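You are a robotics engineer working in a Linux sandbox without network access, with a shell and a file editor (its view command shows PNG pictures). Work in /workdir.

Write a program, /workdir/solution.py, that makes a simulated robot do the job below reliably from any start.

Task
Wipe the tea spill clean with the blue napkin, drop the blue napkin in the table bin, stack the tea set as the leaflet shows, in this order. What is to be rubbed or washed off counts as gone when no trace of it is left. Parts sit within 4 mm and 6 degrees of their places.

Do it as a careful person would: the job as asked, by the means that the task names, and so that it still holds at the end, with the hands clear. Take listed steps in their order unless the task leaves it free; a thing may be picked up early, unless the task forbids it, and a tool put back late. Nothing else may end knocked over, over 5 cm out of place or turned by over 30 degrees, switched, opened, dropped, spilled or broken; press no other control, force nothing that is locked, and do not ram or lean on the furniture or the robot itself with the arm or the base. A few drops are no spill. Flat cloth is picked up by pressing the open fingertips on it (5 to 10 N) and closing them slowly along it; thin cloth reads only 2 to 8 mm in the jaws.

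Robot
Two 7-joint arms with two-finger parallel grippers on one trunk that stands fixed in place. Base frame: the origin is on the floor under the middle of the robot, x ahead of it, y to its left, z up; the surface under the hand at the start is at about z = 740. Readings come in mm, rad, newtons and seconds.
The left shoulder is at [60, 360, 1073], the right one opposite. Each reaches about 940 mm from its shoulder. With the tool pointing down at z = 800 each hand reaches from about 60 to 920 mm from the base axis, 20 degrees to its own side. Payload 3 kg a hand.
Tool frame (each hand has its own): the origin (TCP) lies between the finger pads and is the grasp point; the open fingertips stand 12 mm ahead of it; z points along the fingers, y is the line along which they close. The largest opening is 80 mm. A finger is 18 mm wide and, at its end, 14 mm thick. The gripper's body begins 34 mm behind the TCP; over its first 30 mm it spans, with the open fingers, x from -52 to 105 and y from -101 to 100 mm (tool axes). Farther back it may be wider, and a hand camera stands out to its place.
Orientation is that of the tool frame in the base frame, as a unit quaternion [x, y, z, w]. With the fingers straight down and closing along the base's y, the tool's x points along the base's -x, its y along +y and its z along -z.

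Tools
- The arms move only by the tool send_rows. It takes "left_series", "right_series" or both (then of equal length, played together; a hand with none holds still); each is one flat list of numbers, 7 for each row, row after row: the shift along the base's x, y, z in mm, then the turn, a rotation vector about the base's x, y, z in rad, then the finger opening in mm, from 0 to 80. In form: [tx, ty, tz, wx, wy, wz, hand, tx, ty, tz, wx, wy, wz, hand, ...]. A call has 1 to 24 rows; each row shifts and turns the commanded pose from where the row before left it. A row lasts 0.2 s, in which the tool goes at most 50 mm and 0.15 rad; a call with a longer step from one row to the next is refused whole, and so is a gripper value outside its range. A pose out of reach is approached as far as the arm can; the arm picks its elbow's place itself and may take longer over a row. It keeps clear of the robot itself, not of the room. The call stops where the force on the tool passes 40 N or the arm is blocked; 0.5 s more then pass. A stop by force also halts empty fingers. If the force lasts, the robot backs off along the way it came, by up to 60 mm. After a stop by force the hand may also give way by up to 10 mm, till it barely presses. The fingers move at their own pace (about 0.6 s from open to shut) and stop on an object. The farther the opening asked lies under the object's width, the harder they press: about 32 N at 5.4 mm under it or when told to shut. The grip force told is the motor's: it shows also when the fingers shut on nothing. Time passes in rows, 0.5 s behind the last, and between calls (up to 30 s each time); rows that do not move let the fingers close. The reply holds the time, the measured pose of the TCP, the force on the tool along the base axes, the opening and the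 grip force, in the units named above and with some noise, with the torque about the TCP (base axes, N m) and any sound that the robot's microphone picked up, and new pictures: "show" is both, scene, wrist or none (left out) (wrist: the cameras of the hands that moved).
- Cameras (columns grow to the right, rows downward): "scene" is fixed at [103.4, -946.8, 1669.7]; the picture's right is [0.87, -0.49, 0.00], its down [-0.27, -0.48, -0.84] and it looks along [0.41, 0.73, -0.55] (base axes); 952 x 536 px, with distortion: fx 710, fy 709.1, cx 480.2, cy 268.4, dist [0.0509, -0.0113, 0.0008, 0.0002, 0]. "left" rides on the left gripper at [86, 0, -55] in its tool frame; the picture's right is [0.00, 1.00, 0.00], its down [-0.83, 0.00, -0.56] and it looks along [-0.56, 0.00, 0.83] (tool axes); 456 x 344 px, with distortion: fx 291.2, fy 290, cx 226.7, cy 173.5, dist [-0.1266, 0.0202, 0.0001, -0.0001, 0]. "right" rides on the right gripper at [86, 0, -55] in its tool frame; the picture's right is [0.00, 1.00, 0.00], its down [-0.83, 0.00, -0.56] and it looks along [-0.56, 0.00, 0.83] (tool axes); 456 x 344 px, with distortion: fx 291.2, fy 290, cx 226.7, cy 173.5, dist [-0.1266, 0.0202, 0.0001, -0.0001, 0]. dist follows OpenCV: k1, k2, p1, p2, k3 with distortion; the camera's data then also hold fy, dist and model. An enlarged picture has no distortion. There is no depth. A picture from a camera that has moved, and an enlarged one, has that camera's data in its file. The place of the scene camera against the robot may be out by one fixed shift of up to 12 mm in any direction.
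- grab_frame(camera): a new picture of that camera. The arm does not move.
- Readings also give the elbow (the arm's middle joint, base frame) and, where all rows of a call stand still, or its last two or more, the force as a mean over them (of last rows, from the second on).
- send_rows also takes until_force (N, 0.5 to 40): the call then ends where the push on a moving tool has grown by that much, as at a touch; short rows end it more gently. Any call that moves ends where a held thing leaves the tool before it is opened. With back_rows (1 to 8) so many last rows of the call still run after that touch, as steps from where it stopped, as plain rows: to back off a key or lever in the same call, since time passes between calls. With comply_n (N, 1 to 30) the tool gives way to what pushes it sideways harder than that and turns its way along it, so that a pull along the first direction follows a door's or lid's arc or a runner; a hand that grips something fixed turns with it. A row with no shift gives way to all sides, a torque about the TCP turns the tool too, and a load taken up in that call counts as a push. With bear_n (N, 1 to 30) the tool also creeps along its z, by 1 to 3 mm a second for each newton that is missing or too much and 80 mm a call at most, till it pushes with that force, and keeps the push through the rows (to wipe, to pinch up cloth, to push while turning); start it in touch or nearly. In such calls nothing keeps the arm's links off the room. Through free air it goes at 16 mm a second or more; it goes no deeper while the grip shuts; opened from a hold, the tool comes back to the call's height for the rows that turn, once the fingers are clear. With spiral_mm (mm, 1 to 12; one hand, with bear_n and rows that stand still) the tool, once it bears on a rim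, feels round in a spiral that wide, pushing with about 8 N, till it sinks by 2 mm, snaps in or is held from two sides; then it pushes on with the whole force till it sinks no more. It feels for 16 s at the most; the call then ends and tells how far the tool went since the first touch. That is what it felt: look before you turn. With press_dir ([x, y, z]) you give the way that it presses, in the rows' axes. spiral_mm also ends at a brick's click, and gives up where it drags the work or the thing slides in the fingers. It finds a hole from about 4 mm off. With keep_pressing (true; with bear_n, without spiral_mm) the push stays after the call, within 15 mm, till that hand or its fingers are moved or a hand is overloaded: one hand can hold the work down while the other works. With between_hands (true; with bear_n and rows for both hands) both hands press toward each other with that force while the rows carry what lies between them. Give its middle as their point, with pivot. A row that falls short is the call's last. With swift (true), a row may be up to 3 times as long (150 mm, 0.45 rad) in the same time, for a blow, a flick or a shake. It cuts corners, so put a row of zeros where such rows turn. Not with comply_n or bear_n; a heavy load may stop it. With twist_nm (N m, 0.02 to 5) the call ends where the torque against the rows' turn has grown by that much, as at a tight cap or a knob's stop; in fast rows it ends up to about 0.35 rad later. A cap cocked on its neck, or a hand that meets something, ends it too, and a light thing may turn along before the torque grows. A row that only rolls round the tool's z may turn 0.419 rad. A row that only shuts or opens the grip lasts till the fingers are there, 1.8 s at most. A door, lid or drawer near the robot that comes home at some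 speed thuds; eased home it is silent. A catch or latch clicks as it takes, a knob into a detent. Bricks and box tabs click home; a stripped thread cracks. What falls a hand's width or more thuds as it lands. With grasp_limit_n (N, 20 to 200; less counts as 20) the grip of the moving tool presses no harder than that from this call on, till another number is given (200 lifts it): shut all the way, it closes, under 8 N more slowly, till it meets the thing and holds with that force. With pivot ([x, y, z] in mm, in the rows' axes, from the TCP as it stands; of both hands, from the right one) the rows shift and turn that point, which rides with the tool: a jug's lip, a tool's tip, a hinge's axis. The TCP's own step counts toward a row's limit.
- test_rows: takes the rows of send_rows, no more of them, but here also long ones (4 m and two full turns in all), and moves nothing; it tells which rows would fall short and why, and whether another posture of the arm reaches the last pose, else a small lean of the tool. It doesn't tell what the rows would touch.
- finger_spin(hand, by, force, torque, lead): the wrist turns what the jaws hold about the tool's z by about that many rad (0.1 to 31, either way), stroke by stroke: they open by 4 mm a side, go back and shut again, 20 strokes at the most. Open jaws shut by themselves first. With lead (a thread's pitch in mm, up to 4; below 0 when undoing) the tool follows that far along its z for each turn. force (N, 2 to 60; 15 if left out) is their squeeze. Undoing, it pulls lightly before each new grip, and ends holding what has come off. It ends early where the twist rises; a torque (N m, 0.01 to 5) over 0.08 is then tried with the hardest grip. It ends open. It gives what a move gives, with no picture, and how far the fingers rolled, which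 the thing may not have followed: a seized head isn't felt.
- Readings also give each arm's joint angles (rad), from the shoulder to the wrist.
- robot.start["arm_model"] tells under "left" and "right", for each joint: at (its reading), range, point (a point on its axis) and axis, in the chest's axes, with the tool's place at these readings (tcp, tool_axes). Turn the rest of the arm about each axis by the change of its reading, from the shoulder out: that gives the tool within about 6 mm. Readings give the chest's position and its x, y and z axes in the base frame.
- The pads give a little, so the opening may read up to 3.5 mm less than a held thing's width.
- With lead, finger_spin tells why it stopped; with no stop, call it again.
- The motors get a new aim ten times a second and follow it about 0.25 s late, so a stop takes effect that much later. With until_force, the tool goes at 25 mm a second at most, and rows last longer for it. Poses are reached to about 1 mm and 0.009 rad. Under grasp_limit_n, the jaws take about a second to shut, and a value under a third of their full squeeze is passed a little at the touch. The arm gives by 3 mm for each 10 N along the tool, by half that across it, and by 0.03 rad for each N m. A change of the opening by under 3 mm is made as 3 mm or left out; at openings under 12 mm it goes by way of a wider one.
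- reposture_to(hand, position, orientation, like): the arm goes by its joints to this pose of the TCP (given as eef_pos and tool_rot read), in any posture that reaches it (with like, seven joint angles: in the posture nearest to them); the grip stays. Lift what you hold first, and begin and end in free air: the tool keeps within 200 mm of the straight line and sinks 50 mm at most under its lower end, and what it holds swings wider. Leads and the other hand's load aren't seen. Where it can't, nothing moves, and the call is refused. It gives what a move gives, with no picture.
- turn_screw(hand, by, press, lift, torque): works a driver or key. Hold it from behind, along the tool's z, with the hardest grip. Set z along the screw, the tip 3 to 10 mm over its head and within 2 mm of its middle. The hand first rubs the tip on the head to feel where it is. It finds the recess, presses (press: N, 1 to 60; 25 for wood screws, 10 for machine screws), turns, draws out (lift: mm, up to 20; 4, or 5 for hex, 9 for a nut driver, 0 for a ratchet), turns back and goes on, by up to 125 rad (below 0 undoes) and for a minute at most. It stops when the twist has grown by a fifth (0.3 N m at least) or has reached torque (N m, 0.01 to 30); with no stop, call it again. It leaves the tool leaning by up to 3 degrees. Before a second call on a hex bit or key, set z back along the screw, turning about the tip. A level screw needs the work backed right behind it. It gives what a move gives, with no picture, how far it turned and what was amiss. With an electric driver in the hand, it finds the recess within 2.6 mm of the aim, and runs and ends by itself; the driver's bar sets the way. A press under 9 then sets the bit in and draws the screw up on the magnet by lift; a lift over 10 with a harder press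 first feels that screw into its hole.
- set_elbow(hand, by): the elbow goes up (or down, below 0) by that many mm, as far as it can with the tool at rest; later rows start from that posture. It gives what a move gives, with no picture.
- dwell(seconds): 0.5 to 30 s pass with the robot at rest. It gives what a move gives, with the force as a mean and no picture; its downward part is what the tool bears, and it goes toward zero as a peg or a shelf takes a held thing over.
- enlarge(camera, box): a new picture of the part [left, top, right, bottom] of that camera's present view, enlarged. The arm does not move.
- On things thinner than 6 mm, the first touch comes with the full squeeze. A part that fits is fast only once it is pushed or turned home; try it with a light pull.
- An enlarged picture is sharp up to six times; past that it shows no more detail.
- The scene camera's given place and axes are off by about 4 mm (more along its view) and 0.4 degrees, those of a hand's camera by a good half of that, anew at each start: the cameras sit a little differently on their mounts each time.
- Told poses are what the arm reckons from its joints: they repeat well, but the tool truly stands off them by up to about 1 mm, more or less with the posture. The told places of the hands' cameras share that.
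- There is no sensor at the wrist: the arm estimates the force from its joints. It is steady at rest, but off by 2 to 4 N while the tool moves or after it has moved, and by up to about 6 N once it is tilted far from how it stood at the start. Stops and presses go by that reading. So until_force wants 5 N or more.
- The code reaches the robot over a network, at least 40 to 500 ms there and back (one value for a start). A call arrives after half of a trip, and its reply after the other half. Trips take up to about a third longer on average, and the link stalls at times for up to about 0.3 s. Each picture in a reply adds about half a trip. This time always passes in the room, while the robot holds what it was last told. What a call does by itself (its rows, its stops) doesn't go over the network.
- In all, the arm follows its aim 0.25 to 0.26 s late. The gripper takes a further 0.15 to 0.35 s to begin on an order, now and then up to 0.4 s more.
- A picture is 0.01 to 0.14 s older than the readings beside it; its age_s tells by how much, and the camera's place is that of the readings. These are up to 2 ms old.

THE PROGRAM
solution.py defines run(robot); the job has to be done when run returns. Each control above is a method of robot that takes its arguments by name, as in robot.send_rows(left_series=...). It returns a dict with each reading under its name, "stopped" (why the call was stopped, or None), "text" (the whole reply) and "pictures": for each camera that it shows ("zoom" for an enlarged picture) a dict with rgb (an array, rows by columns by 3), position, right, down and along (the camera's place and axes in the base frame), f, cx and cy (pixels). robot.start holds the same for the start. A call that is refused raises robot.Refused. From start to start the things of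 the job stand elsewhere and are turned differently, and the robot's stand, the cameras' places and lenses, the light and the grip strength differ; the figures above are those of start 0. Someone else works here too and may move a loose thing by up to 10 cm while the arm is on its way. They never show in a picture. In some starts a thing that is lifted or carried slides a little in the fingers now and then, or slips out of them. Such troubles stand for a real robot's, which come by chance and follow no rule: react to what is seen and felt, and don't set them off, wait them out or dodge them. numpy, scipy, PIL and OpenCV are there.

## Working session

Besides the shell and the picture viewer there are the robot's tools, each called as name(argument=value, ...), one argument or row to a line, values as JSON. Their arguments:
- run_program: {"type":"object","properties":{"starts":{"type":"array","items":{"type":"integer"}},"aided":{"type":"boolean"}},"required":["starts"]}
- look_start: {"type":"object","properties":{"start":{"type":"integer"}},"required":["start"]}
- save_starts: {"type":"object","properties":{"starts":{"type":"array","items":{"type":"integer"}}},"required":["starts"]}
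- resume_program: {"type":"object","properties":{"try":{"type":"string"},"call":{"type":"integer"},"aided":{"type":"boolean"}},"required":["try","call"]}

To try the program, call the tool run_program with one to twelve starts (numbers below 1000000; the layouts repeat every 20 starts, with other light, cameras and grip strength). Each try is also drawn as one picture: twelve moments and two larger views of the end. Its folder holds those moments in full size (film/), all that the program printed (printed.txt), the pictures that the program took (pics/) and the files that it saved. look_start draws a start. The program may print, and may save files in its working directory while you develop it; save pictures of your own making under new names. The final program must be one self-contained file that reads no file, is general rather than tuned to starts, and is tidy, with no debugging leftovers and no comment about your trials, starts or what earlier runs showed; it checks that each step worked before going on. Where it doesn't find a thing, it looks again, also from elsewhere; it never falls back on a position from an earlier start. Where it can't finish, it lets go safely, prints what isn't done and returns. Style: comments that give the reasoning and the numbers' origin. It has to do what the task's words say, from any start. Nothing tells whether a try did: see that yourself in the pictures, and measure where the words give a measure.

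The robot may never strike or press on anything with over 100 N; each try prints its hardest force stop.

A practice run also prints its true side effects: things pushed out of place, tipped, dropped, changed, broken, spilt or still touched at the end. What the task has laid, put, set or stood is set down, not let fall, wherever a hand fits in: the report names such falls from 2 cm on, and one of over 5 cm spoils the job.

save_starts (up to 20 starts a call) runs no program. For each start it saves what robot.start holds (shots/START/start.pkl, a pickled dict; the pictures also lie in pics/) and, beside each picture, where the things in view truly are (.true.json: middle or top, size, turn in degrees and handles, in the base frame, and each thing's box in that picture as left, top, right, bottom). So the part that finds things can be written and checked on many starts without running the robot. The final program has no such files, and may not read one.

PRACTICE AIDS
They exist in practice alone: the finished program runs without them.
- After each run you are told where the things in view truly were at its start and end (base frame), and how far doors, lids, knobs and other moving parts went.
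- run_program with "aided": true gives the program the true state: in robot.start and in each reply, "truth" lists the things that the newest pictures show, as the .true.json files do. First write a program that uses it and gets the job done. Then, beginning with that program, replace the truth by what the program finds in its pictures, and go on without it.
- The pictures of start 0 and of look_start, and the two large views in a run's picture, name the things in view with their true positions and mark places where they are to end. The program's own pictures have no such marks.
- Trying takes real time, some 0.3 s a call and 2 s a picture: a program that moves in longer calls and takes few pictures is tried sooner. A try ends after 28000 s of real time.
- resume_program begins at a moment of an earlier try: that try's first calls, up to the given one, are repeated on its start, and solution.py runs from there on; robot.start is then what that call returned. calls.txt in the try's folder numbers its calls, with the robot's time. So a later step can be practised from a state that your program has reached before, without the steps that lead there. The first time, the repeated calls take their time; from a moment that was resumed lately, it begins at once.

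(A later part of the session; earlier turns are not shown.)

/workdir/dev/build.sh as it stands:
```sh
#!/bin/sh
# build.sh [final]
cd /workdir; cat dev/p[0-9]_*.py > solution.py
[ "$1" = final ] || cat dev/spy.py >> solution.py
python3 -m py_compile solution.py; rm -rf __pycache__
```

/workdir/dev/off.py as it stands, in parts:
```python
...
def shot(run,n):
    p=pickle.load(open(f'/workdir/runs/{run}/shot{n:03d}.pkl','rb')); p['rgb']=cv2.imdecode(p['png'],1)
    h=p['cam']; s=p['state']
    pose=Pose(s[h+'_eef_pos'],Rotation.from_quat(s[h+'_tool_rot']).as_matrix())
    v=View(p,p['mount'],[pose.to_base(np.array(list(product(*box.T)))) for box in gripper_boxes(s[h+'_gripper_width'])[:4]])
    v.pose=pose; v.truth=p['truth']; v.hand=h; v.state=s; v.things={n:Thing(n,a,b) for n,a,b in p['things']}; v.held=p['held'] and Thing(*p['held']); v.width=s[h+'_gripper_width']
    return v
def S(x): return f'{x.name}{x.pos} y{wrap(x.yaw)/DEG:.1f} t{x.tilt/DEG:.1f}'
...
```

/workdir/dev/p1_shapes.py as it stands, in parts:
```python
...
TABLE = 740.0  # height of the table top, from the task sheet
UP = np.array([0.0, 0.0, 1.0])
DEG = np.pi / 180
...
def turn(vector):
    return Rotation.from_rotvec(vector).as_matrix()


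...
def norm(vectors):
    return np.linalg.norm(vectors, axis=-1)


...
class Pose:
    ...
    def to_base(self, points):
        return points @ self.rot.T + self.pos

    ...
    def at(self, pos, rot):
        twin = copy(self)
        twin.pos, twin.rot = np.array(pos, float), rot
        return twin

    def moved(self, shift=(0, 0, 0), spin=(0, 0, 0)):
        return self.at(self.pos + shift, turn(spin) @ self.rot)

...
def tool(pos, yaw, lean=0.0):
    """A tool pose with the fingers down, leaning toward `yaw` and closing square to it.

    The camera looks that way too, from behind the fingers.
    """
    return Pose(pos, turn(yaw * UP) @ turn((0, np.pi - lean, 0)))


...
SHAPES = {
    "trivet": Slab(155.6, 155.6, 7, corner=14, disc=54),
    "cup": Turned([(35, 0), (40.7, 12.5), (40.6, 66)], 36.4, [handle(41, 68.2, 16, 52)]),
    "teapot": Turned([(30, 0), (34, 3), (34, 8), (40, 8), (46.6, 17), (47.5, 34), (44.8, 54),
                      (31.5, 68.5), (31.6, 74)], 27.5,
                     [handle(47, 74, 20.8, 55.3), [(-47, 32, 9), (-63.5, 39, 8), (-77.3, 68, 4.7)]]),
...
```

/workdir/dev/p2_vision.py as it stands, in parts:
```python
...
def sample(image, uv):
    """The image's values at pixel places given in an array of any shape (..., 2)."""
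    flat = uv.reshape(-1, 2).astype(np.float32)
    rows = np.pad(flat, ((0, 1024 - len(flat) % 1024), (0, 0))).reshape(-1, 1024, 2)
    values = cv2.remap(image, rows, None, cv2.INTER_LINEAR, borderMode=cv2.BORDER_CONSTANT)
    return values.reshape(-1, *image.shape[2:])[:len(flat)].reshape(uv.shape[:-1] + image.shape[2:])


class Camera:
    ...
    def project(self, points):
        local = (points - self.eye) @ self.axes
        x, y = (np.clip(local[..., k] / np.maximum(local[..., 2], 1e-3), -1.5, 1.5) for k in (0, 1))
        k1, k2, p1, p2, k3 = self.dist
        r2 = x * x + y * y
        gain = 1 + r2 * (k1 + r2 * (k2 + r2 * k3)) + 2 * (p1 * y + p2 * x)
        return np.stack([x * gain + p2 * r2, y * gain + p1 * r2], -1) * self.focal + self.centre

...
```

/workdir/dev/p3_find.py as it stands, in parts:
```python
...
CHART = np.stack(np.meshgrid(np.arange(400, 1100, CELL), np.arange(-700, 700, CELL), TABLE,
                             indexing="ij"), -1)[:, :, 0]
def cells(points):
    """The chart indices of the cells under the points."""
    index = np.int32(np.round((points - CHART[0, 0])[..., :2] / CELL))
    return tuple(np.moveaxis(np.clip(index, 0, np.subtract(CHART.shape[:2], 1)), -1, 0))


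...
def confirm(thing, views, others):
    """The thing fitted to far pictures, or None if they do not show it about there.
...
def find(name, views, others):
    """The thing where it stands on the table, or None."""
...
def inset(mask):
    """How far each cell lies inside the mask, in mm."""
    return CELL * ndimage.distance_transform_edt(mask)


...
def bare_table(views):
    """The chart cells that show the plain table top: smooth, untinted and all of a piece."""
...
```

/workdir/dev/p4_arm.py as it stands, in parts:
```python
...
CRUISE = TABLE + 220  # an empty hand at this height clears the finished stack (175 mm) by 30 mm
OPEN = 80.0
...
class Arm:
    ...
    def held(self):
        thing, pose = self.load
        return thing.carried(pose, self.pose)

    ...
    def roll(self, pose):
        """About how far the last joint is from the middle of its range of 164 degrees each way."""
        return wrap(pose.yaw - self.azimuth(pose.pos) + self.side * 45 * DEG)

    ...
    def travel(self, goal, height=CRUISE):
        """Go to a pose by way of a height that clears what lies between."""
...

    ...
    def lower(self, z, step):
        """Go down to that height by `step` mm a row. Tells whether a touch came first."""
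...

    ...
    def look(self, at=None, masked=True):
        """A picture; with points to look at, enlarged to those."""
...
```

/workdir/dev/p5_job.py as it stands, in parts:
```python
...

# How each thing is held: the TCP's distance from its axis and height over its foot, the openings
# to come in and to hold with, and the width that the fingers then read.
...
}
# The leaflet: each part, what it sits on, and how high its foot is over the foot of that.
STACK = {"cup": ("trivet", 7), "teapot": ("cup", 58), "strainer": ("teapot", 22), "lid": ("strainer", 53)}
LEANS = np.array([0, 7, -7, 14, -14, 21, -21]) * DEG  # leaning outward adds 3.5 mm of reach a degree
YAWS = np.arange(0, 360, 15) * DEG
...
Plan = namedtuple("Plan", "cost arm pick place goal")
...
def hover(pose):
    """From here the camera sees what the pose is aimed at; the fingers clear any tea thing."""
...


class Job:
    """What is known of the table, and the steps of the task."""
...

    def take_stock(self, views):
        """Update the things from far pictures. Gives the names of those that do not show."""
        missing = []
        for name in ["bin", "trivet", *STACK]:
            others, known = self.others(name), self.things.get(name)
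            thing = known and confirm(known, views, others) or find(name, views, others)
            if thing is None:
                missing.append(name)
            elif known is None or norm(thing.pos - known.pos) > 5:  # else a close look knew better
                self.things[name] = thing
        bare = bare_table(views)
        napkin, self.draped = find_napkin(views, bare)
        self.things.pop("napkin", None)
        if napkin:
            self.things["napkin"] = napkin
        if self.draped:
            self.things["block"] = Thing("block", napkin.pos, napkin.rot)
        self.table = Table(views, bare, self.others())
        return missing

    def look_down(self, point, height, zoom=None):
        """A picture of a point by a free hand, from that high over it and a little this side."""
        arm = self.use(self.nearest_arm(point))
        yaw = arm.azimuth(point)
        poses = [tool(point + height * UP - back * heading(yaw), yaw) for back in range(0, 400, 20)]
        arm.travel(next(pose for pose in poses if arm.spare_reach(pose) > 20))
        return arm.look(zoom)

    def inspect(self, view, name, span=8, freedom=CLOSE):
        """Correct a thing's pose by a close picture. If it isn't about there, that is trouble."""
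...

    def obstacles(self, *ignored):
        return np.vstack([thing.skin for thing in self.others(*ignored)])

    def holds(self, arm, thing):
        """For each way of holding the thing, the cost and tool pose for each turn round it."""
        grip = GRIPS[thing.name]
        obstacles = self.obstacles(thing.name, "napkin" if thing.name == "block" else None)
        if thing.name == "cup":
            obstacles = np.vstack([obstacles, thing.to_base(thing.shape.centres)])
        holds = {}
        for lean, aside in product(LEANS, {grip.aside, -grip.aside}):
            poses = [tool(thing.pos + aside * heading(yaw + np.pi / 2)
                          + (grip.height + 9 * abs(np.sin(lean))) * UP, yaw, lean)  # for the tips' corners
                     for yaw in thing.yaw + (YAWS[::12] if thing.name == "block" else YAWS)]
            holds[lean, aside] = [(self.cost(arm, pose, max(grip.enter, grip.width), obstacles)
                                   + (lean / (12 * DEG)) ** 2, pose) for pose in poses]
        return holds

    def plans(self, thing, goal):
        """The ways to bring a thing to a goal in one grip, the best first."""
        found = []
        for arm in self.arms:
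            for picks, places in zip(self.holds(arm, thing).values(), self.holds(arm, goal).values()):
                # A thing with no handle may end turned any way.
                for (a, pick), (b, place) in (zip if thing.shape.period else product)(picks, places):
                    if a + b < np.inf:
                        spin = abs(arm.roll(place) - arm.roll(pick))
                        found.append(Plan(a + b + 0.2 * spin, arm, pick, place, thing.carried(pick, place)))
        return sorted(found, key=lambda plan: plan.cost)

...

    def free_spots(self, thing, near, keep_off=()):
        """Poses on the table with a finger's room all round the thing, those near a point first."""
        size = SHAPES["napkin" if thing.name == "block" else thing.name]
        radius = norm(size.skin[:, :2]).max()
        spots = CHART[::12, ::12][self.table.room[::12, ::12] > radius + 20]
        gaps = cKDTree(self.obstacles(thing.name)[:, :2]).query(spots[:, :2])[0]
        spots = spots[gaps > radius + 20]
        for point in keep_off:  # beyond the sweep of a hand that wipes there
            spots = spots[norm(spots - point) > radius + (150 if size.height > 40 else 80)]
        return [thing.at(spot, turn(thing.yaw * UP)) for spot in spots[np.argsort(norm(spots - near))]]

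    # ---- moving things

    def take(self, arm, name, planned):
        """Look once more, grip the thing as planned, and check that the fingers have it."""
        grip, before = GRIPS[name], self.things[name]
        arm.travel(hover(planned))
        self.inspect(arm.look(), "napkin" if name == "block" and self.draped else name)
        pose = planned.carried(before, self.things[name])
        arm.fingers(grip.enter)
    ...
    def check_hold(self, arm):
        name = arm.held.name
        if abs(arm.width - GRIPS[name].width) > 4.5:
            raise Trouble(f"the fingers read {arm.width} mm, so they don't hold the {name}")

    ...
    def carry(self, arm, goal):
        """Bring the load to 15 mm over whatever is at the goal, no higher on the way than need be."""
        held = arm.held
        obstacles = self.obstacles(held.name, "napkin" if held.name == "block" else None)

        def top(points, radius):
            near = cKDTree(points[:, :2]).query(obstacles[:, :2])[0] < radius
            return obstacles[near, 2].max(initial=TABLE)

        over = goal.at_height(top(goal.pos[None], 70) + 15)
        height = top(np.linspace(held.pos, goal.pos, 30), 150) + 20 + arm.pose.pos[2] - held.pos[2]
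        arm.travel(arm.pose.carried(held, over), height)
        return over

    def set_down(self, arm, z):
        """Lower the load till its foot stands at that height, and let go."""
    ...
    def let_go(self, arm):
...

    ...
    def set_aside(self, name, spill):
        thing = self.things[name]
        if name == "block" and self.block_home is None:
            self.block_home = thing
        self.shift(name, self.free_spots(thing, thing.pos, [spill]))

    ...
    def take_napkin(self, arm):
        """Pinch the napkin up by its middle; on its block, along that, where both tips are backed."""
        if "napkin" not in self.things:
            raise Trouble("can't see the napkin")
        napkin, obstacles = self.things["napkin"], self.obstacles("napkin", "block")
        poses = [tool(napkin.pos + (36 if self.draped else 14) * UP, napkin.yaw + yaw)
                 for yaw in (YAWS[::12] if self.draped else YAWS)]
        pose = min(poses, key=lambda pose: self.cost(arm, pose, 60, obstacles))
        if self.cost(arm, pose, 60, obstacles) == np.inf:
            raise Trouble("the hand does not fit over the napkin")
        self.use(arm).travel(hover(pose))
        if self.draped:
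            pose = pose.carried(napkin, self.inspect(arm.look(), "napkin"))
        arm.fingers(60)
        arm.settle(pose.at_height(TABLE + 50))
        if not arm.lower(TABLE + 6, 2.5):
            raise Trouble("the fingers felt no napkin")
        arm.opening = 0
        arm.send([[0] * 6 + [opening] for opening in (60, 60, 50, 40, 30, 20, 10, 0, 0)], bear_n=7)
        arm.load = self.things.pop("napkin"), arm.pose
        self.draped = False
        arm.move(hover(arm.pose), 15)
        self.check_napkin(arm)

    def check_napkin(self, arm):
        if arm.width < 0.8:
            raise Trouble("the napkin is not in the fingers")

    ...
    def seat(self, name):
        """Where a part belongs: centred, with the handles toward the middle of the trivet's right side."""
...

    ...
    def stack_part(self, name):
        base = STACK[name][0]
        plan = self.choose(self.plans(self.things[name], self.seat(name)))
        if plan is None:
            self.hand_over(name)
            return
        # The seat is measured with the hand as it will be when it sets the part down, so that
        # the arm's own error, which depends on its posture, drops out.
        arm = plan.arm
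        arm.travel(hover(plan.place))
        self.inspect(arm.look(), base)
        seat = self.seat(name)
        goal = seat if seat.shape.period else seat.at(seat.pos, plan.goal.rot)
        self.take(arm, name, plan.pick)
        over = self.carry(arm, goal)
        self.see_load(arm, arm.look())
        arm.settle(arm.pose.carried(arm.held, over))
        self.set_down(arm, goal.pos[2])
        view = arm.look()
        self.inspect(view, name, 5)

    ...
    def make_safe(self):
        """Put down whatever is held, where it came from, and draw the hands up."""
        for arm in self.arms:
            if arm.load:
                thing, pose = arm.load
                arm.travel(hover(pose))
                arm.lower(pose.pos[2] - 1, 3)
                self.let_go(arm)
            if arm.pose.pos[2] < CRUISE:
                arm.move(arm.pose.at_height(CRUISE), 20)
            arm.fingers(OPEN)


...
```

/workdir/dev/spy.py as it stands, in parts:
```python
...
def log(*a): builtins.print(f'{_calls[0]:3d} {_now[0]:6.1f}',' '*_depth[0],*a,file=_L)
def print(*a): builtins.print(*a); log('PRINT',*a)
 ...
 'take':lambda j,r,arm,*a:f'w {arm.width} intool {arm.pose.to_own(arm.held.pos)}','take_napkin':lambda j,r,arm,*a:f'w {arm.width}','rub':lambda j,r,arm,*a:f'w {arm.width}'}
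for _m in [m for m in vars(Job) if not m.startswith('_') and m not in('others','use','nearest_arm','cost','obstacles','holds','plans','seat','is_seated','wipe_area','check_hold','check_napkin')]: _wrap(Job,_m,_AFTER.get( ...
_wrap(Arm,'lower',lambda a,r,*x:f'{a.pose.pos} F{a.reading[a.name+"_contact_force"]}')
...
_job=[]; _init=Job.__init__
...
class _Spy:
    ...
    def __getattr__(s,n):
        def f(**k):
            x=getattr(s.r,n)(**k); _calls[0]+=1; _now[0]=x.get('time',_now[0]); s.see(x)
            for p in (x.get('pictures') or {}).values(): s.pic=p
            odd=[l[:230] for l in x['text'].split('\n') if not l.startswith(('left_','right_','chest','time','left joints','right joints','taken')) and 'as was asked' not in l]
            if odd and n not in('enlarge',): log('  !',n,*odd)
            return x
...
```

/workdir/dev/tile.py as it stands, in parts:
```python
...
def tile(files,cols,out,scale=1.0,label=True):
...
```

```bash
cd /workdir; cat > tmp/room.py <<'E'
exec(open('dev/off.py').read())
ims=[]
for run in ('011_start14','011_start10','011_start1'):
    vs=[shot(run,n) for n in (2,3,6,7)]
    j=Job(FakeRobot); j.take_stock(vs)
    v=vs[0]
    im=np.zeros(CHART.shape[:2]+(3,),np.uint8)
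    for v in vs:
        uv=v.project(CHART); m=sample(v.clear,uv)>0.5; im[m]=sample(v.rgb[...,::-1].copy(),uv)[m]
    b=bare_table(vs)
    o=im.copy(); o[b]=o[b]//2+np.uint8([0,100,0]); o[(j.table.room>0)&~b]=(255,0,0); o[j.table.skyline>TABLE]=o[j.table.skyline>TABLE]//2+np.uint8([0,0,100])
    ims+= [im[::-1,::-1].copy(),o[::-1,::-1].copy()]
tile(ims,2,'tmp/room.png')
E
python3 tmp/room.py
```

```text
(no output)
```

View /workdir/tmp/room.png

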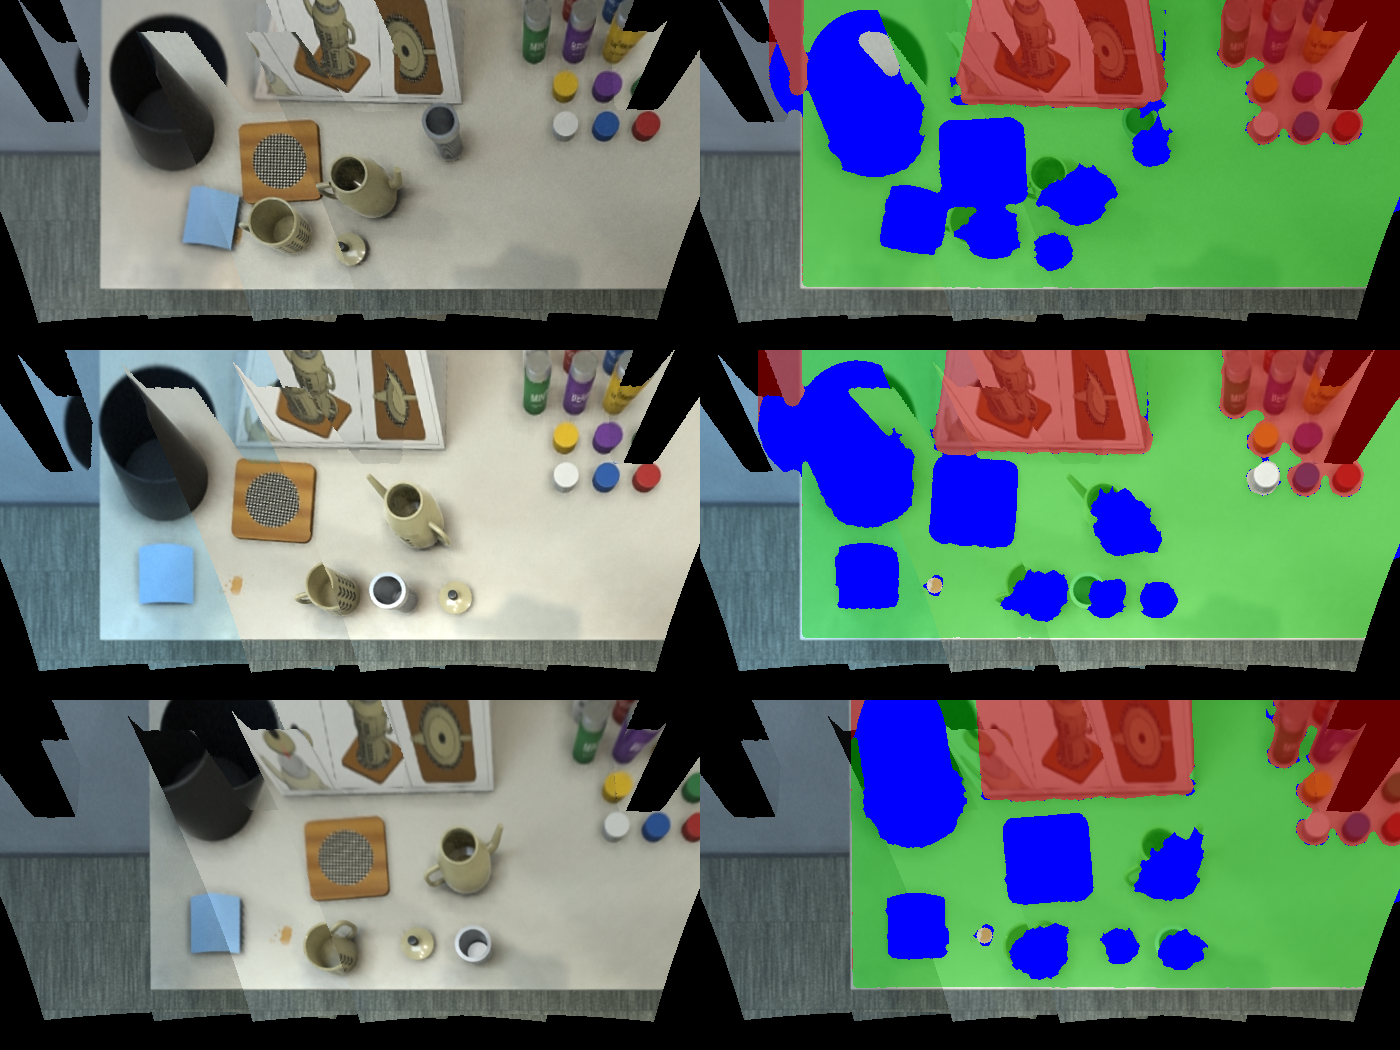

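```bash
cd /workdir; python3 - <<'E'
import re
p='dev/p5_job.py'; s=open(p).read()
def rep(a,b,cnt=1):
    global s
    assert s.count(a)>=1,a
    s=s.replace(a,b,cnt)
def between(a,b,new):
    global s
    i=s.index(a); j=s.index(b,i); s=s[:i]+new+s[j:]
between('# How each thing is held','# The leaflet:','''# How each thing is held: the TCP's height over its foot, the openings to come in and to hold
# with, and the width that the fingers then read.
Grip = namedtuple("Grip", "height enter hold width")
GRIPS = {
    # Cup and teapot are wider than the jaws and would tip if held by wall or handle, so the
    # fingers spread in their mouths, 5 mm past the wall. Deeper in, the fingers' flare wedges.
    "cup": Grip(65, 28, 48, 42.5),
    "teapot": Grip(73, 14, 33, 27.5),
    "strainer": Grip(65.5, OPEN, 0, 60.5),  # by its flange, with the tips above the teapot's rim
    "lid": Grip(31.5, 44, 0, 16),  # by its knob
    "block": Grip(19, OPEN, 0, 45.5),
}
''')
between('    def take_stock','        bare = bare_table','''    def take_stock(self, views):
        """Update the things from far pictures. Gives the names of those that do not show."""
        missing = []
        for name in ["bin", "trivet", *STACK]:
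            others, known = self.others(name), self.things.get(name)
            if any(self.is_still_there(part, views) for part in [name, *self.parts_on(name)]):
                continue  # a closer look has known it better
            thing = find(name, views, others)
            if thing is None and name in STACK and STACK[name][0] in self.things:
                thing = confirm(self.seat(name), views, others)
            if thing is None:
                missing.append(name)
            else:
                self.things[name] = thing
''')
rep('''    def look_down(''','''    def is_still_there(self, name, views):
        known = self.things.get(name)
        seen = known and confirm(known, views, self.others(name))
        return bool(seen) and norm(seen.skin - known.skin).max() < 7  # far pictures err by 5 mm

    def parts_on(self, name):
        """The parts that are stacked on a thing, from the bottom up."""
        for part, (base, _) in STACK.items():
            if base == name and {part, base} <= set(self.things):
                if norm(self.things[part].pos - self.seat(part).pos) < 25:
                    return [part, *self.parts_on(part)]
        return []

    def look_down(''')
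between('    def holds(','    def plans(','''    def holds(self, arm, thing, lean):
        """The cost and the tool's pose for each turn of the hand round the thing."""
        grip, obstacles = GRIPS[thing.name], self.obstacles(thing.name)
        point = thing.to_base(grip.height * UP) + 9 * abs(np.sin(lean)) * UP  # for the tips' corners
        turns = YAWS[::12] if thing.name == "block" else YAWS  # the block only fits across
        poses = [tool(point, thing.yaw + yaw, lean) for yaw in turns]
        return [(self.cost(arm, pose, max(grip.enter, grip.width), obstacles), pose) for pose in poses]

''')
between('        for arm in self.arms:\n            for picks, places','        return sorted(found','''        for arm, lean in product(self.arms, LEANS):
            # A thing with no handle may end turned any way.
            pairs = zip if thing.shape.period else product
            for (a, pick), (b, place) in pairs(self.holds(arm, thing, lean), self.holds(arm, goal, lean)):
                if a + b < np.inf and arm.load is None:
                    spin = abs(arm.roll(place) - arm.roll(pick))
                    cost = a + b + 0.2 * spin + (lean / (9 * DEG)) ** 2
                    found.append(Plan(cost, arm, pick, place, goal.moved(
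                        spin=(place.yaw - pick.yaw + thing.yaw - goal.yaw) * UP)))
''')
between('    def obstacles(','    def holds(','''    def obstacles(self, *ignored):
        """The skin of all other things. A napkin on its block goes with the block."""
        ignored += ("napkin",) * ("block" in ignored and self.draped)
        return np.vstack([thing.skin for thing in self.others(*ignored)])

''')
between('    def free_spots(','    # ---- moving things','''    def free_spots(self, thing, near, spill=None):
        """Poses on the table with a finger's room all round the thing, those near a point first."""
        thing = thing.at(np.zeros(3), turn(thing.yaw * UP))
        outline = thing.to_base(SHAPES["napkin" if thing.name == "block" else thing.name].skin)
        vacant = np.ones(CHART.shape[:2], bool)
        vacant[cells(self.obstacles(thing.name))] = False
        room = np.minimum(self.table.room + 10, inset(vacant))
        if spill is not None:  # beyond the sweep of the palm, or for low things of the napkin
            room = np.minimum(room, norm(CHART - spill) - (120 if thing.shape.height > 40 else 60))
        spots = CHART[::10, ::10].reshape(-1, 3)
        spots = spots[room[cells(spots[:, None] + outline)].min(1) > 25]
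        return [thing.moved(spot) for spot in spots[np.argsort(norm(spots - near))]]

''')
rep('''        obstacles = self.obstacles(held.name, "napkin" if held.name == "block" else None)
''','''        obstacles = self.obstacles(held.name)
''')
rep("if abs(arm.width - GRIPS[name].width) > 4.5:","if abs(arm.width - GRIPS[name].width) > 3.5:")
rep("self.free_spots(thing, thing.pos, [spill])","self.free_spots(thing, thing.pos, spill)")
rep("for yaw in (YAWS[::12] if self.draped else YAWS)]","for yaw in (YAWS[6::12] if self.draped else YAWS)]")
rep('''        arm.load = self.things.pop("napkin"), arm.pose
        self.draped = False
''','''        self.check_napkin(arm)
        arm.load = self.things.pop("napkin"), arm.pose
        self.draped = False
''')
rep("if arm.width < 0.8:","if not 0.8 < arm.width < 12:")
rep('''        arm.travel(hover(plan.place))
        self.inspect(arm.look(), base)
''','''        if name not in self.parts_on(base):
            arm.travel(hover(plan.place))
            self.inspect(arm.look(), base)
''')
between('            if arm.load:\n                thing, pose = arm.load','            if arm.pose.pos[2] < CRUISE','''            if arm.load and arm.held.name in GRIPS:
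                try:
                    self.check_hold(arm)
                    home = self.things[arm.held.name]
                    self.carry(arm, home)
                    self.set_down(arm, home.pos[2])
                except Trouble:
                    self.let_go(arm)
            elif arm.load:
                thing, pose = arm.load
                arm.travel(hover(pose))
                arm.lower(pose.pos[2] - 1, 3)
                self.let_go(arm)
''')
open(p,'w').write(s)
s=open('dev/spy.py').read()
s=s.replace("'check_hold','check_napkin')","'check_hold','check_napkin','parts_on','is_still_there')")
s=s.replace("            odd=[l[:230]","            for a in (_job[0].arms if _job and n=='send_rows' else []):\n                if a.load and a.name+'_series' in k: log('   . w',x[a.name+'_gripper_width'],x[a.name+'_grasp_force'],'z',x[a.name+'_eef_pos'][2],'F',x[a.name+'_contact_force'])\n            odd=[l[:230]")
s=s.replace("and 'as was asked' not in l]","and 'as was asked' not in l and 'every row is in reach' not in l]")
open('dev/spy.py','w').write(s)
E
echo 5 > dev/attempts; dev/build.sh
cat > tmp/t1.py <<'E'
exec(open('dev/off.py').read())
vs=[shot('011_start14',n) for n in (2,3,6,7)]
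j=Job(FakeRobot); print(j.take_stock(vs)); t=time.time(); print(j.take_stock(vs),time.time()-t)
for n in ('cup','block'):
    th=j.things[n]; t=time.time()
    sp=j.free_spots(th,th.pos,np.array([629,218,740.])); print(n,len(sp),time.time()-t)
    for g in sp[:4]:
        t=time.time(); pl=j.plans(th,g); print(S(g),len(pl),pl and (pl[0].cost,pl[0].arm.name,S(pl[0].goal)),time.time()-t)
for n in STACK:
    t=time.time(); pl=j.plans(j.things[n],j.seat(n)); print(n,len(pl),pl and (pl[0].cost,pl[0].arm.name,S(pl[0].goal),pl[0].pick.tilt/DEG),time.time()-t); j.things[n]=j.seat(n)
E
python3 tmp/t1.py
```

```text
[]
[] 1.37514066696167
cup 242 0.04067373275756836
cup[820. -40. 740.] y88.6 t0.0 12 (np.float64(4.870228801482215), 'right', 'cup[820. -40. 740.] y88.6 t0.0') 0.20456886291503906
cup[ 620. -140.  740.] y88.6 t0.0 202 (np.float64(0.06387779424917743), 'right', 'cup[ 620. -140.  740.] y88.6 t0.0') 0.32526421546936035
cup[ 600. -140.  740.] y88.6 t0.0 212 (np.float64(0.06136406539262108), 'right', 'cup[ 600. -140.  740.] y88.6 t0.0') 0.32323622703552246
cup[ 580. -140.  740.] y88.6 t0.0 217 (np.float64(0.058687348694467505), 'right', 'cup[ 580. -140.  740.] y88.6 t0.0') 0.31165385246276855
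block 140 0.03612470626831055
block[660. 360. 740.] y170.7 t0.0 0 [] 0.012074708938598633
block[640. 360. 740.] y170.7 t0.0 0 [] 0.01101994514465332
block[620. 360. 740.] y170.7 t0.0 0 [] 0.010834693908691406
block[660. 380. 740.] y170.7 t0.0 0 [] 0.010643959045410156
cup 72 (np.float64(1.5361464002484466), 'left', 'cup[771.  133.6 747. ] y-86.4 t0.0', np.float64(0.0)) 0.2573521137237549
teapot 56 (np.float64(1.187791355896123), 'left', 'teapot[771.  133.6 805. ] y-86.4 t0.0', np.float64(0.0)) 0.20716476440429688
strainer 0 [] 0.12565398216247559
lid 2052 (np.float64(2.443304394381555), 'left', 'lid[771.  133.6 880. ] y18.6 t0.0', np.float64(0.0)) 0.27770352363586426
```

```bash
cd /workdir; python3 - <<'E'
p='dev/p5_job.py'; s=open(p).read()
s=s.replace('''        return [thing.moved(spot) for spot in spots[np.argsort(norm(spots - near))]]''','''        effort = norm(spots - near) + spots[:, 0] / 2  # the table's front is the easiest to reach
        return [thing.moved(spot) for spot in spots[np.argsort(effort)]]''')
open(p,'w').write(s)
E
dev/build.sh
```

```text
(no output)
```

run_program(
  starts=[0,1,2,3,4,5,6,7,8,9,10,14],
  aided=true,
)

```text
start 0: the program ran to its end; ended at 380 s after 238 calls; force stops 0; side effects: none; picture: runs/013_start0/film.png
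truly, at the start (base frame, mm): blue napkin middle [645.0, 265.0, 759.0], its own corners [[590.0, 317.0, 750.0], [590.0, 212.0, 752.0], [700.0, 212.0, 751.0], [700.0, 318.0, 751.0]], 100% lying open; tea spill middle [630.0, 125.0, 740.0], turned 0.0 degrees; square trivet middle [785.0, 57.0, 743.0], turned -95.0 degrees; tea cup middle [609.0, 20.0, 773.0], turned 61.0 degrees; teapot middle [774.0, -150.0, 777.0], turned -5.0 degrees; tea strainer middle [712.0, -309.0, 771.0], turned -23.0 degrees; teapot lid middle [554.0, -153.0, 756.0], turned 137.0 degrees
truly, at the end (base frame, mm): square trivet middle [785.0, 56.0, 743.0], turned -95.0 degrees; tea cup middle [784.0, 40.0, 780.0], turned -96.0 degrees; teapot middle [787.0, 58.0, 841.0], turned -96.0 degrees; tea strainer middle [788.0, 56.0, 857.0], turned -7.0 degrees; teapot lid middle [789.0, 56.0, 897.0], turned 162.0 degrees
Done.

start 1: the program ran to its end; ended at 692 s after 427 calls; force stops 0; side effects: none; picture: runs/013_start1/film.png
truly, at the start (base frame, mm): blue napkin middle [645.0, 265.0, 759.0], its own corners [[590.0, 317.0, 750.0], [590.0, 212.0, 752.0], [700.0, 212.0, 751.0], [700.0, 318.0, 751.0]], 100% lying open; tea spill middle [630.0, 125.0, 740.0], turned 0.0 degrees; square trivet middle [780.0, 3.0, 743.0], turned -86.0 degrees; tea cup middle [600.0, 9.0, 773.0], turned -44.0 degrees; teapot middle [752.0, -239.0, 777.0], turned 119.0 degrees; tea strainer middle [594.0, -258.0, 771.0], turned 7.0 degrees; teapot lid middle [609.0, -140.0, 756.0], turned -31.0 degrees
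truly, at the end (base frame, mm): blue napkin middle [890.0, 280.0, 753.0], its own corners [[837.0, 267.0, 744.0], [922.0, 231.0, 744.0], [929.0, 305.0, 752.0], [854.0, 318.0, 744.0]], 47% lying open; square trivet middle [780.0, 3.0, 743.0], turned -86.0 degrees; tea cup middle [783.0, -10.0, 780.0], turned -81.0 degrees; teapot middle [781.0, 9.0, 841.0], turned -85.0 degrees; tea strainer middle [540.0, -210.0, 769.0], turned -132.0 degrees; teapot lid middle [609.0, -139.0, 756.0], turned -31.0 degrees
Trying to stack the tea set: the teapot touched 6 mm too high
Trying to stack the tea set: stopped in row 5 (right hand): the held thing left the tool; the commanded pose is now the measured one
Trying to stack the tea set: the strainer is not where it was
Trying to stack the tea set: can't see the strainer
Trying to stack the tea set: can't see the strainer
Not done: stack the tea set

start 2: the program ran to its end; ended at 627 s after 398 calls; force stops 0; side effects: tea strainer on the floor; picture: runs/013_start2/film.png
truly, at the start (base frame, mm): blue napkin middle [621.0, 52.0, 759.0], its own corners [[553.0, 87.0, 750.0], [583.0, -14.0, 752.0], [688.0, 18.0, 751.0], [658.0, 118.0, 751.0]], 100% lying open; table bin top [907.0, 181.0, 744.0], turned -7.0 degrees; square trivet middle [776.0, -53.0, 743.0], turned 179.0 degrees; tea cup middle [606.0, -80.0, 773.0], turned -53.0 degrees; teapot middle [789.0, -254.0, 777.0], turned -99.0 degrees; tea strainer middle [612.0, -343.0, 771.0], turned -14.0 degrees; teapot lid middle [669.0, -245.0, 756.0], turned -5.0 degrees
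truly, at the end (base frame, mm): blue napkin middle [882.0, 183.0, 753.0], its own corners [[826.0, 183.0, 767.0], [880.0, 130.0, 750.0], [928.0, 203.0, 767.0], [881.0, 236.0, 751.0]], 52% lying open; table bin top [907.0, 181.0, 744.0], turned -7.0 degrees; square trivet middle [776.0, -53.0, 743.0], turned 179.0 degrees; tea cup middle [776.0, -69.0, 780.0], turned -91.0 degrees; teapot middle [777.0, -49.0, 841.0], turned -91.0 degrees; tea strainer middle [717.0, 243.0, 31.0], turned -142.0 degrees; teapot lid middle [674.0, -240.0, 756.0], turned -11.0 degrees
Trying to stack the tea set: the cup is not where it was
Trying to stack the tea set: stopped in row 5 (right hand): the held thing left the tool; the commanded pose is now the measured one
Trying to stack the tea set: can't see the strainer
Trying to stack the tea set: can't see the strainer
Trying to stack the tea set: can't see the strainer
Not done: stack the tea set

start 3: the program ran to its end; ended at 443 s after 285 calls; force stops 0; side effects: none; picture: runs/013_start3/film.png
truly, at the start (base frame, mm): blue napkin middle [645.0, 365.0, 759.0], its own corners [[590.0, 417.0, 750.0], [590.0, 312.0, 752.0], [700.0, 312.0, 751.0], [700.0, 418.0, 751.0]], 100% lying open; table bin top [923.0, 371.0, 744.0], turned -7.0 degrees; square trivet middle [785.0, 119.0, 743.0], turned 98.0 degrees; tea cup middle [617.0, 214.0, 773.0], turned 170.0 degrees; teapot middle [731.0, -148.0, 777.0], turned -63.0 degrees; tea strainer middle [597.0, -85.0, 771.0], turned -103.0 degrees; teapot lid middle [616.0, 53.0, 756.0], turned 13.0 degrees; white caddy lid middle [840.0, -430.0, 747.0], turned 0.0 degrees
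truly, at the end (base frame, mm): blue napkin middle [896.0, 373.0, 754.0], its own corners [[848.0, 342.0, 751.0], [933.0, 326.0, 744.0], [956.0, 382.0, 745.0], [855.0, 416.0, 755.0]], 55% lying open; table bin top [923.0, 371.0, 744.0], turned -7.0 degrees; square trivet middle [785.0, 119.0, 743.0], turned 98.0 degrees; tea cup middle [787.0, 102.0, 780.0], turned -87.0 degrees; teapot middle [785.0, 121.0, 841.0], turned -82.0 degrees; tea strainer middle [785.0, 118.0, 857.0], turned -84.0 degrees; teapot lid middle [785.0, 117.0, 897.0], turned 18.0 degrees; napkin rest middle [645.0, 365.0, 751.0], turned -90.0 degrees
Trying to wipe the spill: the cup is not where it was
Done.

start 4: the program ran to its end; ended at 674 s after 311 calls; force stops 0; side effects: none; picture: runs/013_start4/film.png
truly, at the start (base frame, mm): blue napkin middle [645.0, 265.0, 759.0], its own corners [[590.0, 317.0, 750.0], [590.0, 212.0, 752.0], [700.0, 212.0, 751.0], [700.0, 318.0, 751.0]], 100% lying open; tea spill middle [630.0, 125.0, 740.0], turned 0.0 degrees; square trivet middle [783.0, 15.0, 743.0], turned -93.0 degrees; tea cup middle [607.0, 18.0, 773.0], turned -55.0 degrees; teapot middle [780.0, -174.0, 777.0], turned -102.0 degrees; tea strainer middle [588.0, -304.0, 771.0], turned 51.0 degrees; teapot lid middle [603.0, -133.0, 756.0], turned -36.0 degrees
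truly, at the end (base frame, mm): blue napkin middle [915.0, 235.0, 752.0], its own corners [[879.0, 218.0, 748.0], [947.0, 181.0, 749.0], [962.0, 223.0, 744.0], [891.0, 293.0, 748.0]], 55% lying open; square trivet middle [783.0, 15.0, 743.0], turned -93.0 degrees; tea cup middle [782.0, -2.0, 780.0], turned -93.0 degrees; teapot middle [784.0, 16.0, 841.0], turned -94.0 degrees; tea strainer middle [785.0, 15.0, 857.0], turned 63.0 degrees; teapot lid middle [785.0, 14.0, 897.0], turned -18.0 degrees
Trying to stack the tea set: no way to move the strainer
Trying to stack the tea set: no way to move the strainer
Trying to stack the tea set: no way to move the strainer
Trying to stack the tea set: no way to move the strainer
Trying to stack the tea set: no way to move the strainer
Not done: stack the tea set

start 5: the program ran to its end; ended at 481 s after 270 calls; force stops 0; side effects: none; picture: runs/013_start5/film.png
truly, at the start (base frame, mm): blue napkin middle [645.0, 315.0, 759.0], its own corners [[590.0, 367.0, 750.0], [590.0, 262.0, 752.0], [700.0, 262.0, 751.0], [700.0, 368.0, 751.0]], 100% lying open; tea spill middle [630.0, 175.0, 740.0], turned 0.0 degrees; square trivet middle [803.0, 68.0, 743.0], turned -81.0 degrees; tea cup middle [611.0, 121.0, 773.0], turned -11.0 degrees; teapot middle [733.0, -135.0, 777.0], turned 58.0 degrees; tea strainer middle [583.0, -243.0, 771.0], turned -44.0 degrees; teapot lid middle [581.0, -35.0, 756.0], turned -12.0 degrees
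truly, at the end (base frame, mm): square trivet middle [803.0, 67.0, 743.0], turned -81.0 degrees; tea cup middle [806.0, 49.0, 780.0], turned -83.0 degrees; teapot middle [804.0, 68.0, 841.0], turned -82.0 degrees; tea strainer middle [806.0, 66.0, 857.0], turned -21.0 degrees; teapot lid middle [807.0, 65.0, 897.0], turned 12.0 degrees; napkin rest middle [645.0, 315.0, 751.0], turned -90.0 degrees
Trying to wipe the spill: the cup is not where it was
Done.

start 6: the program ran to its end; ended at 507 s after 264 calls; force stops 0; side effects: none; picture: runs/013_start6/film.png
truly, at the start (base frame, mm): blue napkin middle [645.0, 265.0, 759.0], its own corners [[590.0, 317.0, 750.0], [590.0, 212.0, 752.0], [700.0, 212.0, 751.0], [700.0, 318.0, 751.0]], 100% lying open; tea spill middle [630.0, 125.0, 740.0], turned 0.0 degrees; table bin top [883.0, 277.0, 744.0], turned 6.0 degrees; square trivet middle [782.0, 47.0, 743.0], turned -96.0 degrees; tea cup middle [597.0, 73.0, 773.0], turned -42.0 degrees; teapot middle [737.0, -183.0, 777.0], turned -93.0 degrees; tea strainer middle [598.0, -249.0, 771.0], turned -46.0 degrees; teapot lid middle [605.0, -104.0, 756.0], turned -30.0 degrees
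truly, at the end (base frame, mm): blue napkin middle [864.0, 281.0, 752.0], its own corners [[815.0, 269.0, 746.0], [870.0, 222.0, 745.0], [920.0, 260.0, 745.0], [856.0, 346.0, 751.0]], 56% lying open; table bin top [883.0, 277.0, 744.0], turned 6.0 degrees; square trivet middle [782.0, 47.0, 743.0], turned -96.0 degrees; tea cup middle [780.0, 30.0, 780.0], turned -102.0 degrees; teapot middle [783.0, 48.0, 841.0], turned -95.0 degrees; tea strainer middle [785.0, 45.0, 857.0], turned -20.0 degrees; teapot lid middle [786.0, 44.0, 897.0], turned -14.0 degrees
Done.

start 7: the program ran to its end; ended at 571 s after 353 calls; force stops 0; side effects: none; picture: runs/013_start7/film.png
truly, at the start (base frame, mm): blue napkin middle [645.0, 265.0, 759.0], its own corners [[590.0, 317.0, 750.0], [590.0, 212.0, 752.0], [700.0, 212.0, 751.0], [700.0, 318.0, 751.0]], 100% lying open; tea spill middle [630.0, 125.0, 740.0], turned 0.0 degrees; table bin top [855.0, 280.0, 744.0], turned 2.0 degrees; square trivet middle [790.0, 9.0, 743.0], turned -91.0 degrees; tea cup middle [611.0, 67.0, 773.0], turned 115.0 degrees; teapot middle [754.0, -289.0, 777.0], turned 119.0 degrees; tea strainer middle [603.0, -298.0, 771.0], turned 32.0 degrees; teapot lid middle [642.0, -131.0, 756.0], turned 6.0 degrees
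truly, at the end (base frame, mm): blue napkin middle [851.0, 285.0, 754.0], its own corners [[796.0, 270.0, 760.0], [878.0, 230.0, 747.0], [904.0, 295.0, 748.0], [826.0, 323.0, 748.0]], 53% lying open; table bin top [855.0, 280.0, 744.0], turned 2.0 degrees; square trivet middle [790.0, 9.0, 743.0], turned -91.0 degrees; tea cup middle [791.0, -8.0, 780.0], turned -91.0 degrees; teapot middle [791.0, 12.0, 841.0], turned -91.0 degrees; tea strainer middle [791.0, 11.0, 857.0], turned 45.0 degrees; teapot lid middle [792.0, 10.0, 897.0], turned 28.0 degrees
Trying to wipe the spill: the cup is not where it was
Trying to stack the tea set: the lid touched 7 mm too high
Trying to stack the tea set: stopped in row 6 (left hand): the held thing left the tool; the commanded pose is now the measured one
Trying to stack the tea set: stopped in row 5 (left hand): the held thing left the tool; the commanded pose is now the measured one
Done.

start 8: the program ran to its end; ended at 399 s after 263 calls; force stops 0; side effects: none; picture: runs/013_start8/film.png
truly, at the start (base frame, mm): blue napkin middle [645.0, 125.0, 759.0], its own corners [[578.0, 161.0, 750.0], [607.0, 59.0, 752.0], [712.0, 89.0, 751.0], [684.0, 191.0, 751.0]], 100% lying open; table bin top [803.0, 211.0, 744.0], turned 4.0 degrees; square trivet middle [803.0, -81.0, 743.0], turned 81.0 degrees; tea cup middle [619.0, -10.0, 773.0], turned -30.0 degrees; teapot middle [797.0, -300.0, 777.0], turned -27.0 degrees; tea strainer middle [595.0, -352.0, 771.0], turned -80.0 degrees; teapot lid middle [655.0, -147.0, 756.0], turned 7.0 degrees; table bin middle [803.0, 211.0, 790.0], turned 4.0 degrees
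truly, at the end (base frame, mm): blue napkin middle [784.0, 206.0, 754.0], its own corners [[734.0, 237.0, 746.0], [758.0, 197.0, 766.0], [827.0, 184.0, 760.0], [806.0, 236.0, 775.0]], 38% lying open; table bin top [803.0, 211.0, 744.0], turned 4.0 degrees; square trivet middle [803.0, -81.0, 743.0], turned 81.0 degrees; tea cup middle [596.0, -229.0, 773.0], turned -30.0 degrees; teapot middle [797.0, -300.0, 777.0], turned -27.0 degrees; tea strainer middle [595.0, -352.0, 771.0], turned -80.0 degrees; teapot lid middle [655.0, -147.0, 756.0], turned 7.0 degrees
Trying to put the napkin's block back: stopped in row 6 (right hand): the held thing left the tool; the commanded pose is now the measured one
Trying to put the napkin's block back: the block is not where it was
Trying to put the napkin's block back: the block is not where it was
Trying to put the napkin's block back: the block is not where it was
Trying to put the napkin's block back: the block is not where it was
Not done: put the napkin's block back; stack the tea set

start 9: the program ran to its end; ended at 705 s after 376 calls; force stops 0; side effects: none; picture: runs/013_start9/film.png
truly, at the start (base frame, mm): blue napkin middle [645.0, 215.0, 759.0], its own corners [[590.0, 267.0, 750.0], [590.0, 162.0, 752.0], [700.0, 162.0, 751.0], [700.0, 268.0, 751.0]], 100% lying open; tea spill middle [630.0, 75.0, 740.0], turned 0.0 degrees; square trivet middle [775.0, 15.0, 743.0], turned 175.0 degrees; tea cup middle [607.0, 5.0, 773.0], turned -117.0 degrees; teapot middle [775.0, -300.0, 777.0], turned 74.0 degrees; tea strainer middle [598.0, -296.0, 771.0], turned 67.0 degrees; teapot lid middle [645.0, -193.0, 756.0], turned -7.0 degrees
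truly, at the end (base frame, mm): square trivet middle [775.0, 15.0, 743.0], turned 175.0 degrees; tea cup middle [773.0, -2.0, 780.0], turned -96.0 degrees; teapot middle [776.0, 17.0, 841.0], turned -96.0 degrees; tea strainer middle [777.0, 16.0, 857.0], turned 88.0 degrees
Trying to stack the tea set: the cup sits badly in the fingers
Trying to stack the tea set: the cup sits badly in the fingers
Done.

start 10: the program ran to its end; ended at 160 s after 126 calls; force stops 0; side effects: none; picture: runs/013_start10/film.png
truly, at the start (base frame, mm): blue napkin middle [645.0, 365.0, 759.0], its own corners [[590.0, 417.0, 750.0], [590.0, 312.0, 752.0], [700.0, 312.0, 751.0], [700.0, 418.0, 751.0]], 100% lying open; tea spill middle [630.0, 225.0, 740.0], turned 0.0 degrees; square trivet middle [796.0, 151.0, 743.0], turned -94.0 degrees; tea cup middle [602.0, 34.0, 773.0], turned 104.0 degrees; teapot middle [744.0, -144.0, 777.0], turned -126.0 degrees; tea strainer middle [599.0, -112.0, 771.0], turned -22.0 degrees; teapot lid middle [601.0, -214.0, 756.0], turned 173.0 degrees
truly, at the end (base frame, mm): blue napkin middle [645.0, 365.0, 759.0], its own corners [[590.0, 417.0, 750.0], [590.0, 312.0, 752.0], [700.0, 312.0, 751.0], [700.0, 418.0, 751.0]], 100% lying open; tea spill middle [630.0, 225.0, 740.0], turned 0.0 degrees; square trivet middle [796.0, 151.0, 743.0], turned -94.0 degrees; tea cup middle [602.0, 34.0, 773.0], turned 104.0 degrees; teapot middle [744.0, -144.0, 777.0], turned -126.0 degrees; tea strainer middle [599.0, -112.0, 771.0], turned -22.0 degrees; teapot lid middle [601.0, -214.0, 756.0], turned 173.0 degrees
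Trying to wipe the spill: the hand does not fit over the napkin
Trying to wipe the spill: the hand does not fit over the napkin
Trying to wipe the spill: the hand does not fit over the napkin
Trying to wipe the spill: the hand does not fit over the napkin
Trying to wipe the spill: the hand does not fit over the napkin
Not done: wipe the spill; drop the napkin in the bin; put the napkin's block back; stack the tea set

start 14: the program ran to its end; ended at 455 s after 238 calls; force stops 0; side effects: none; picture: runs/013_start14/film.png
truly, at the start (base frame, mm): blue napkin middle [656.0, 274.0, 759.0], its own corners [[610.0, 334.0, 750.0], [594.0, 230.0, 752.0], [702.0, 213.0, 751.0], [719.0, 317.0, 751.0]], 100% lying open; tea spill middle [630.0, 225.0, 740.0], turned 0.0 degrees; square trivet middle [773.0, 135.0, 743.0], turned -87.0 degrees; tea cup middle [630.0, 130.0, 773.0], turned 89.0 degrees; teapot middle [704.0, -57.0, 777.0], turned 98.0 degrees; tea strainer middle [802.0, -202.0, 771.0], turned -10.0 degrees; teapot lid middle [598.0, -6.0, 756.0], turned -1.0 degrees
truly, at the end (base frame, mm): blue napkin middle [656.0, 274.0, 759.0], its own corners [[610.0, 334.0, 750.0], [594.0, 230.0, 752.0], [702.0, 213.0, 751.0], [719.0, 317.0, 751.0]], 100% lying open; tea spill middle [630.0, 225.0, 740.0], turned 0.0 degrees; square trivet middle [773.0, 135.0, 743.0], turned -87.0 degrees; tea cup middle [577.0, 117.0, 773.0], turned 90.0 degrees; teapot middle [704.0, -57.0, 777.0], turned 98.0 degrees; tea strainer middle [802.0, -202.0, 771.0], turned -10.0 degrees
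Trying to wipe the spill: the cup sits badly in the fingers
Trying to wipe the spill: the cup is not where it was
Trying to wipe the spill: the cup sits badly in the fingers
Trying to wipe the spill: the cup sits badly in the fingers
Trying to wipe the spill: the cup sits badly in the fingers
Not done: wipe the spill; drop the napkin in the bin; put the napkin's block back; stack the tea set
```

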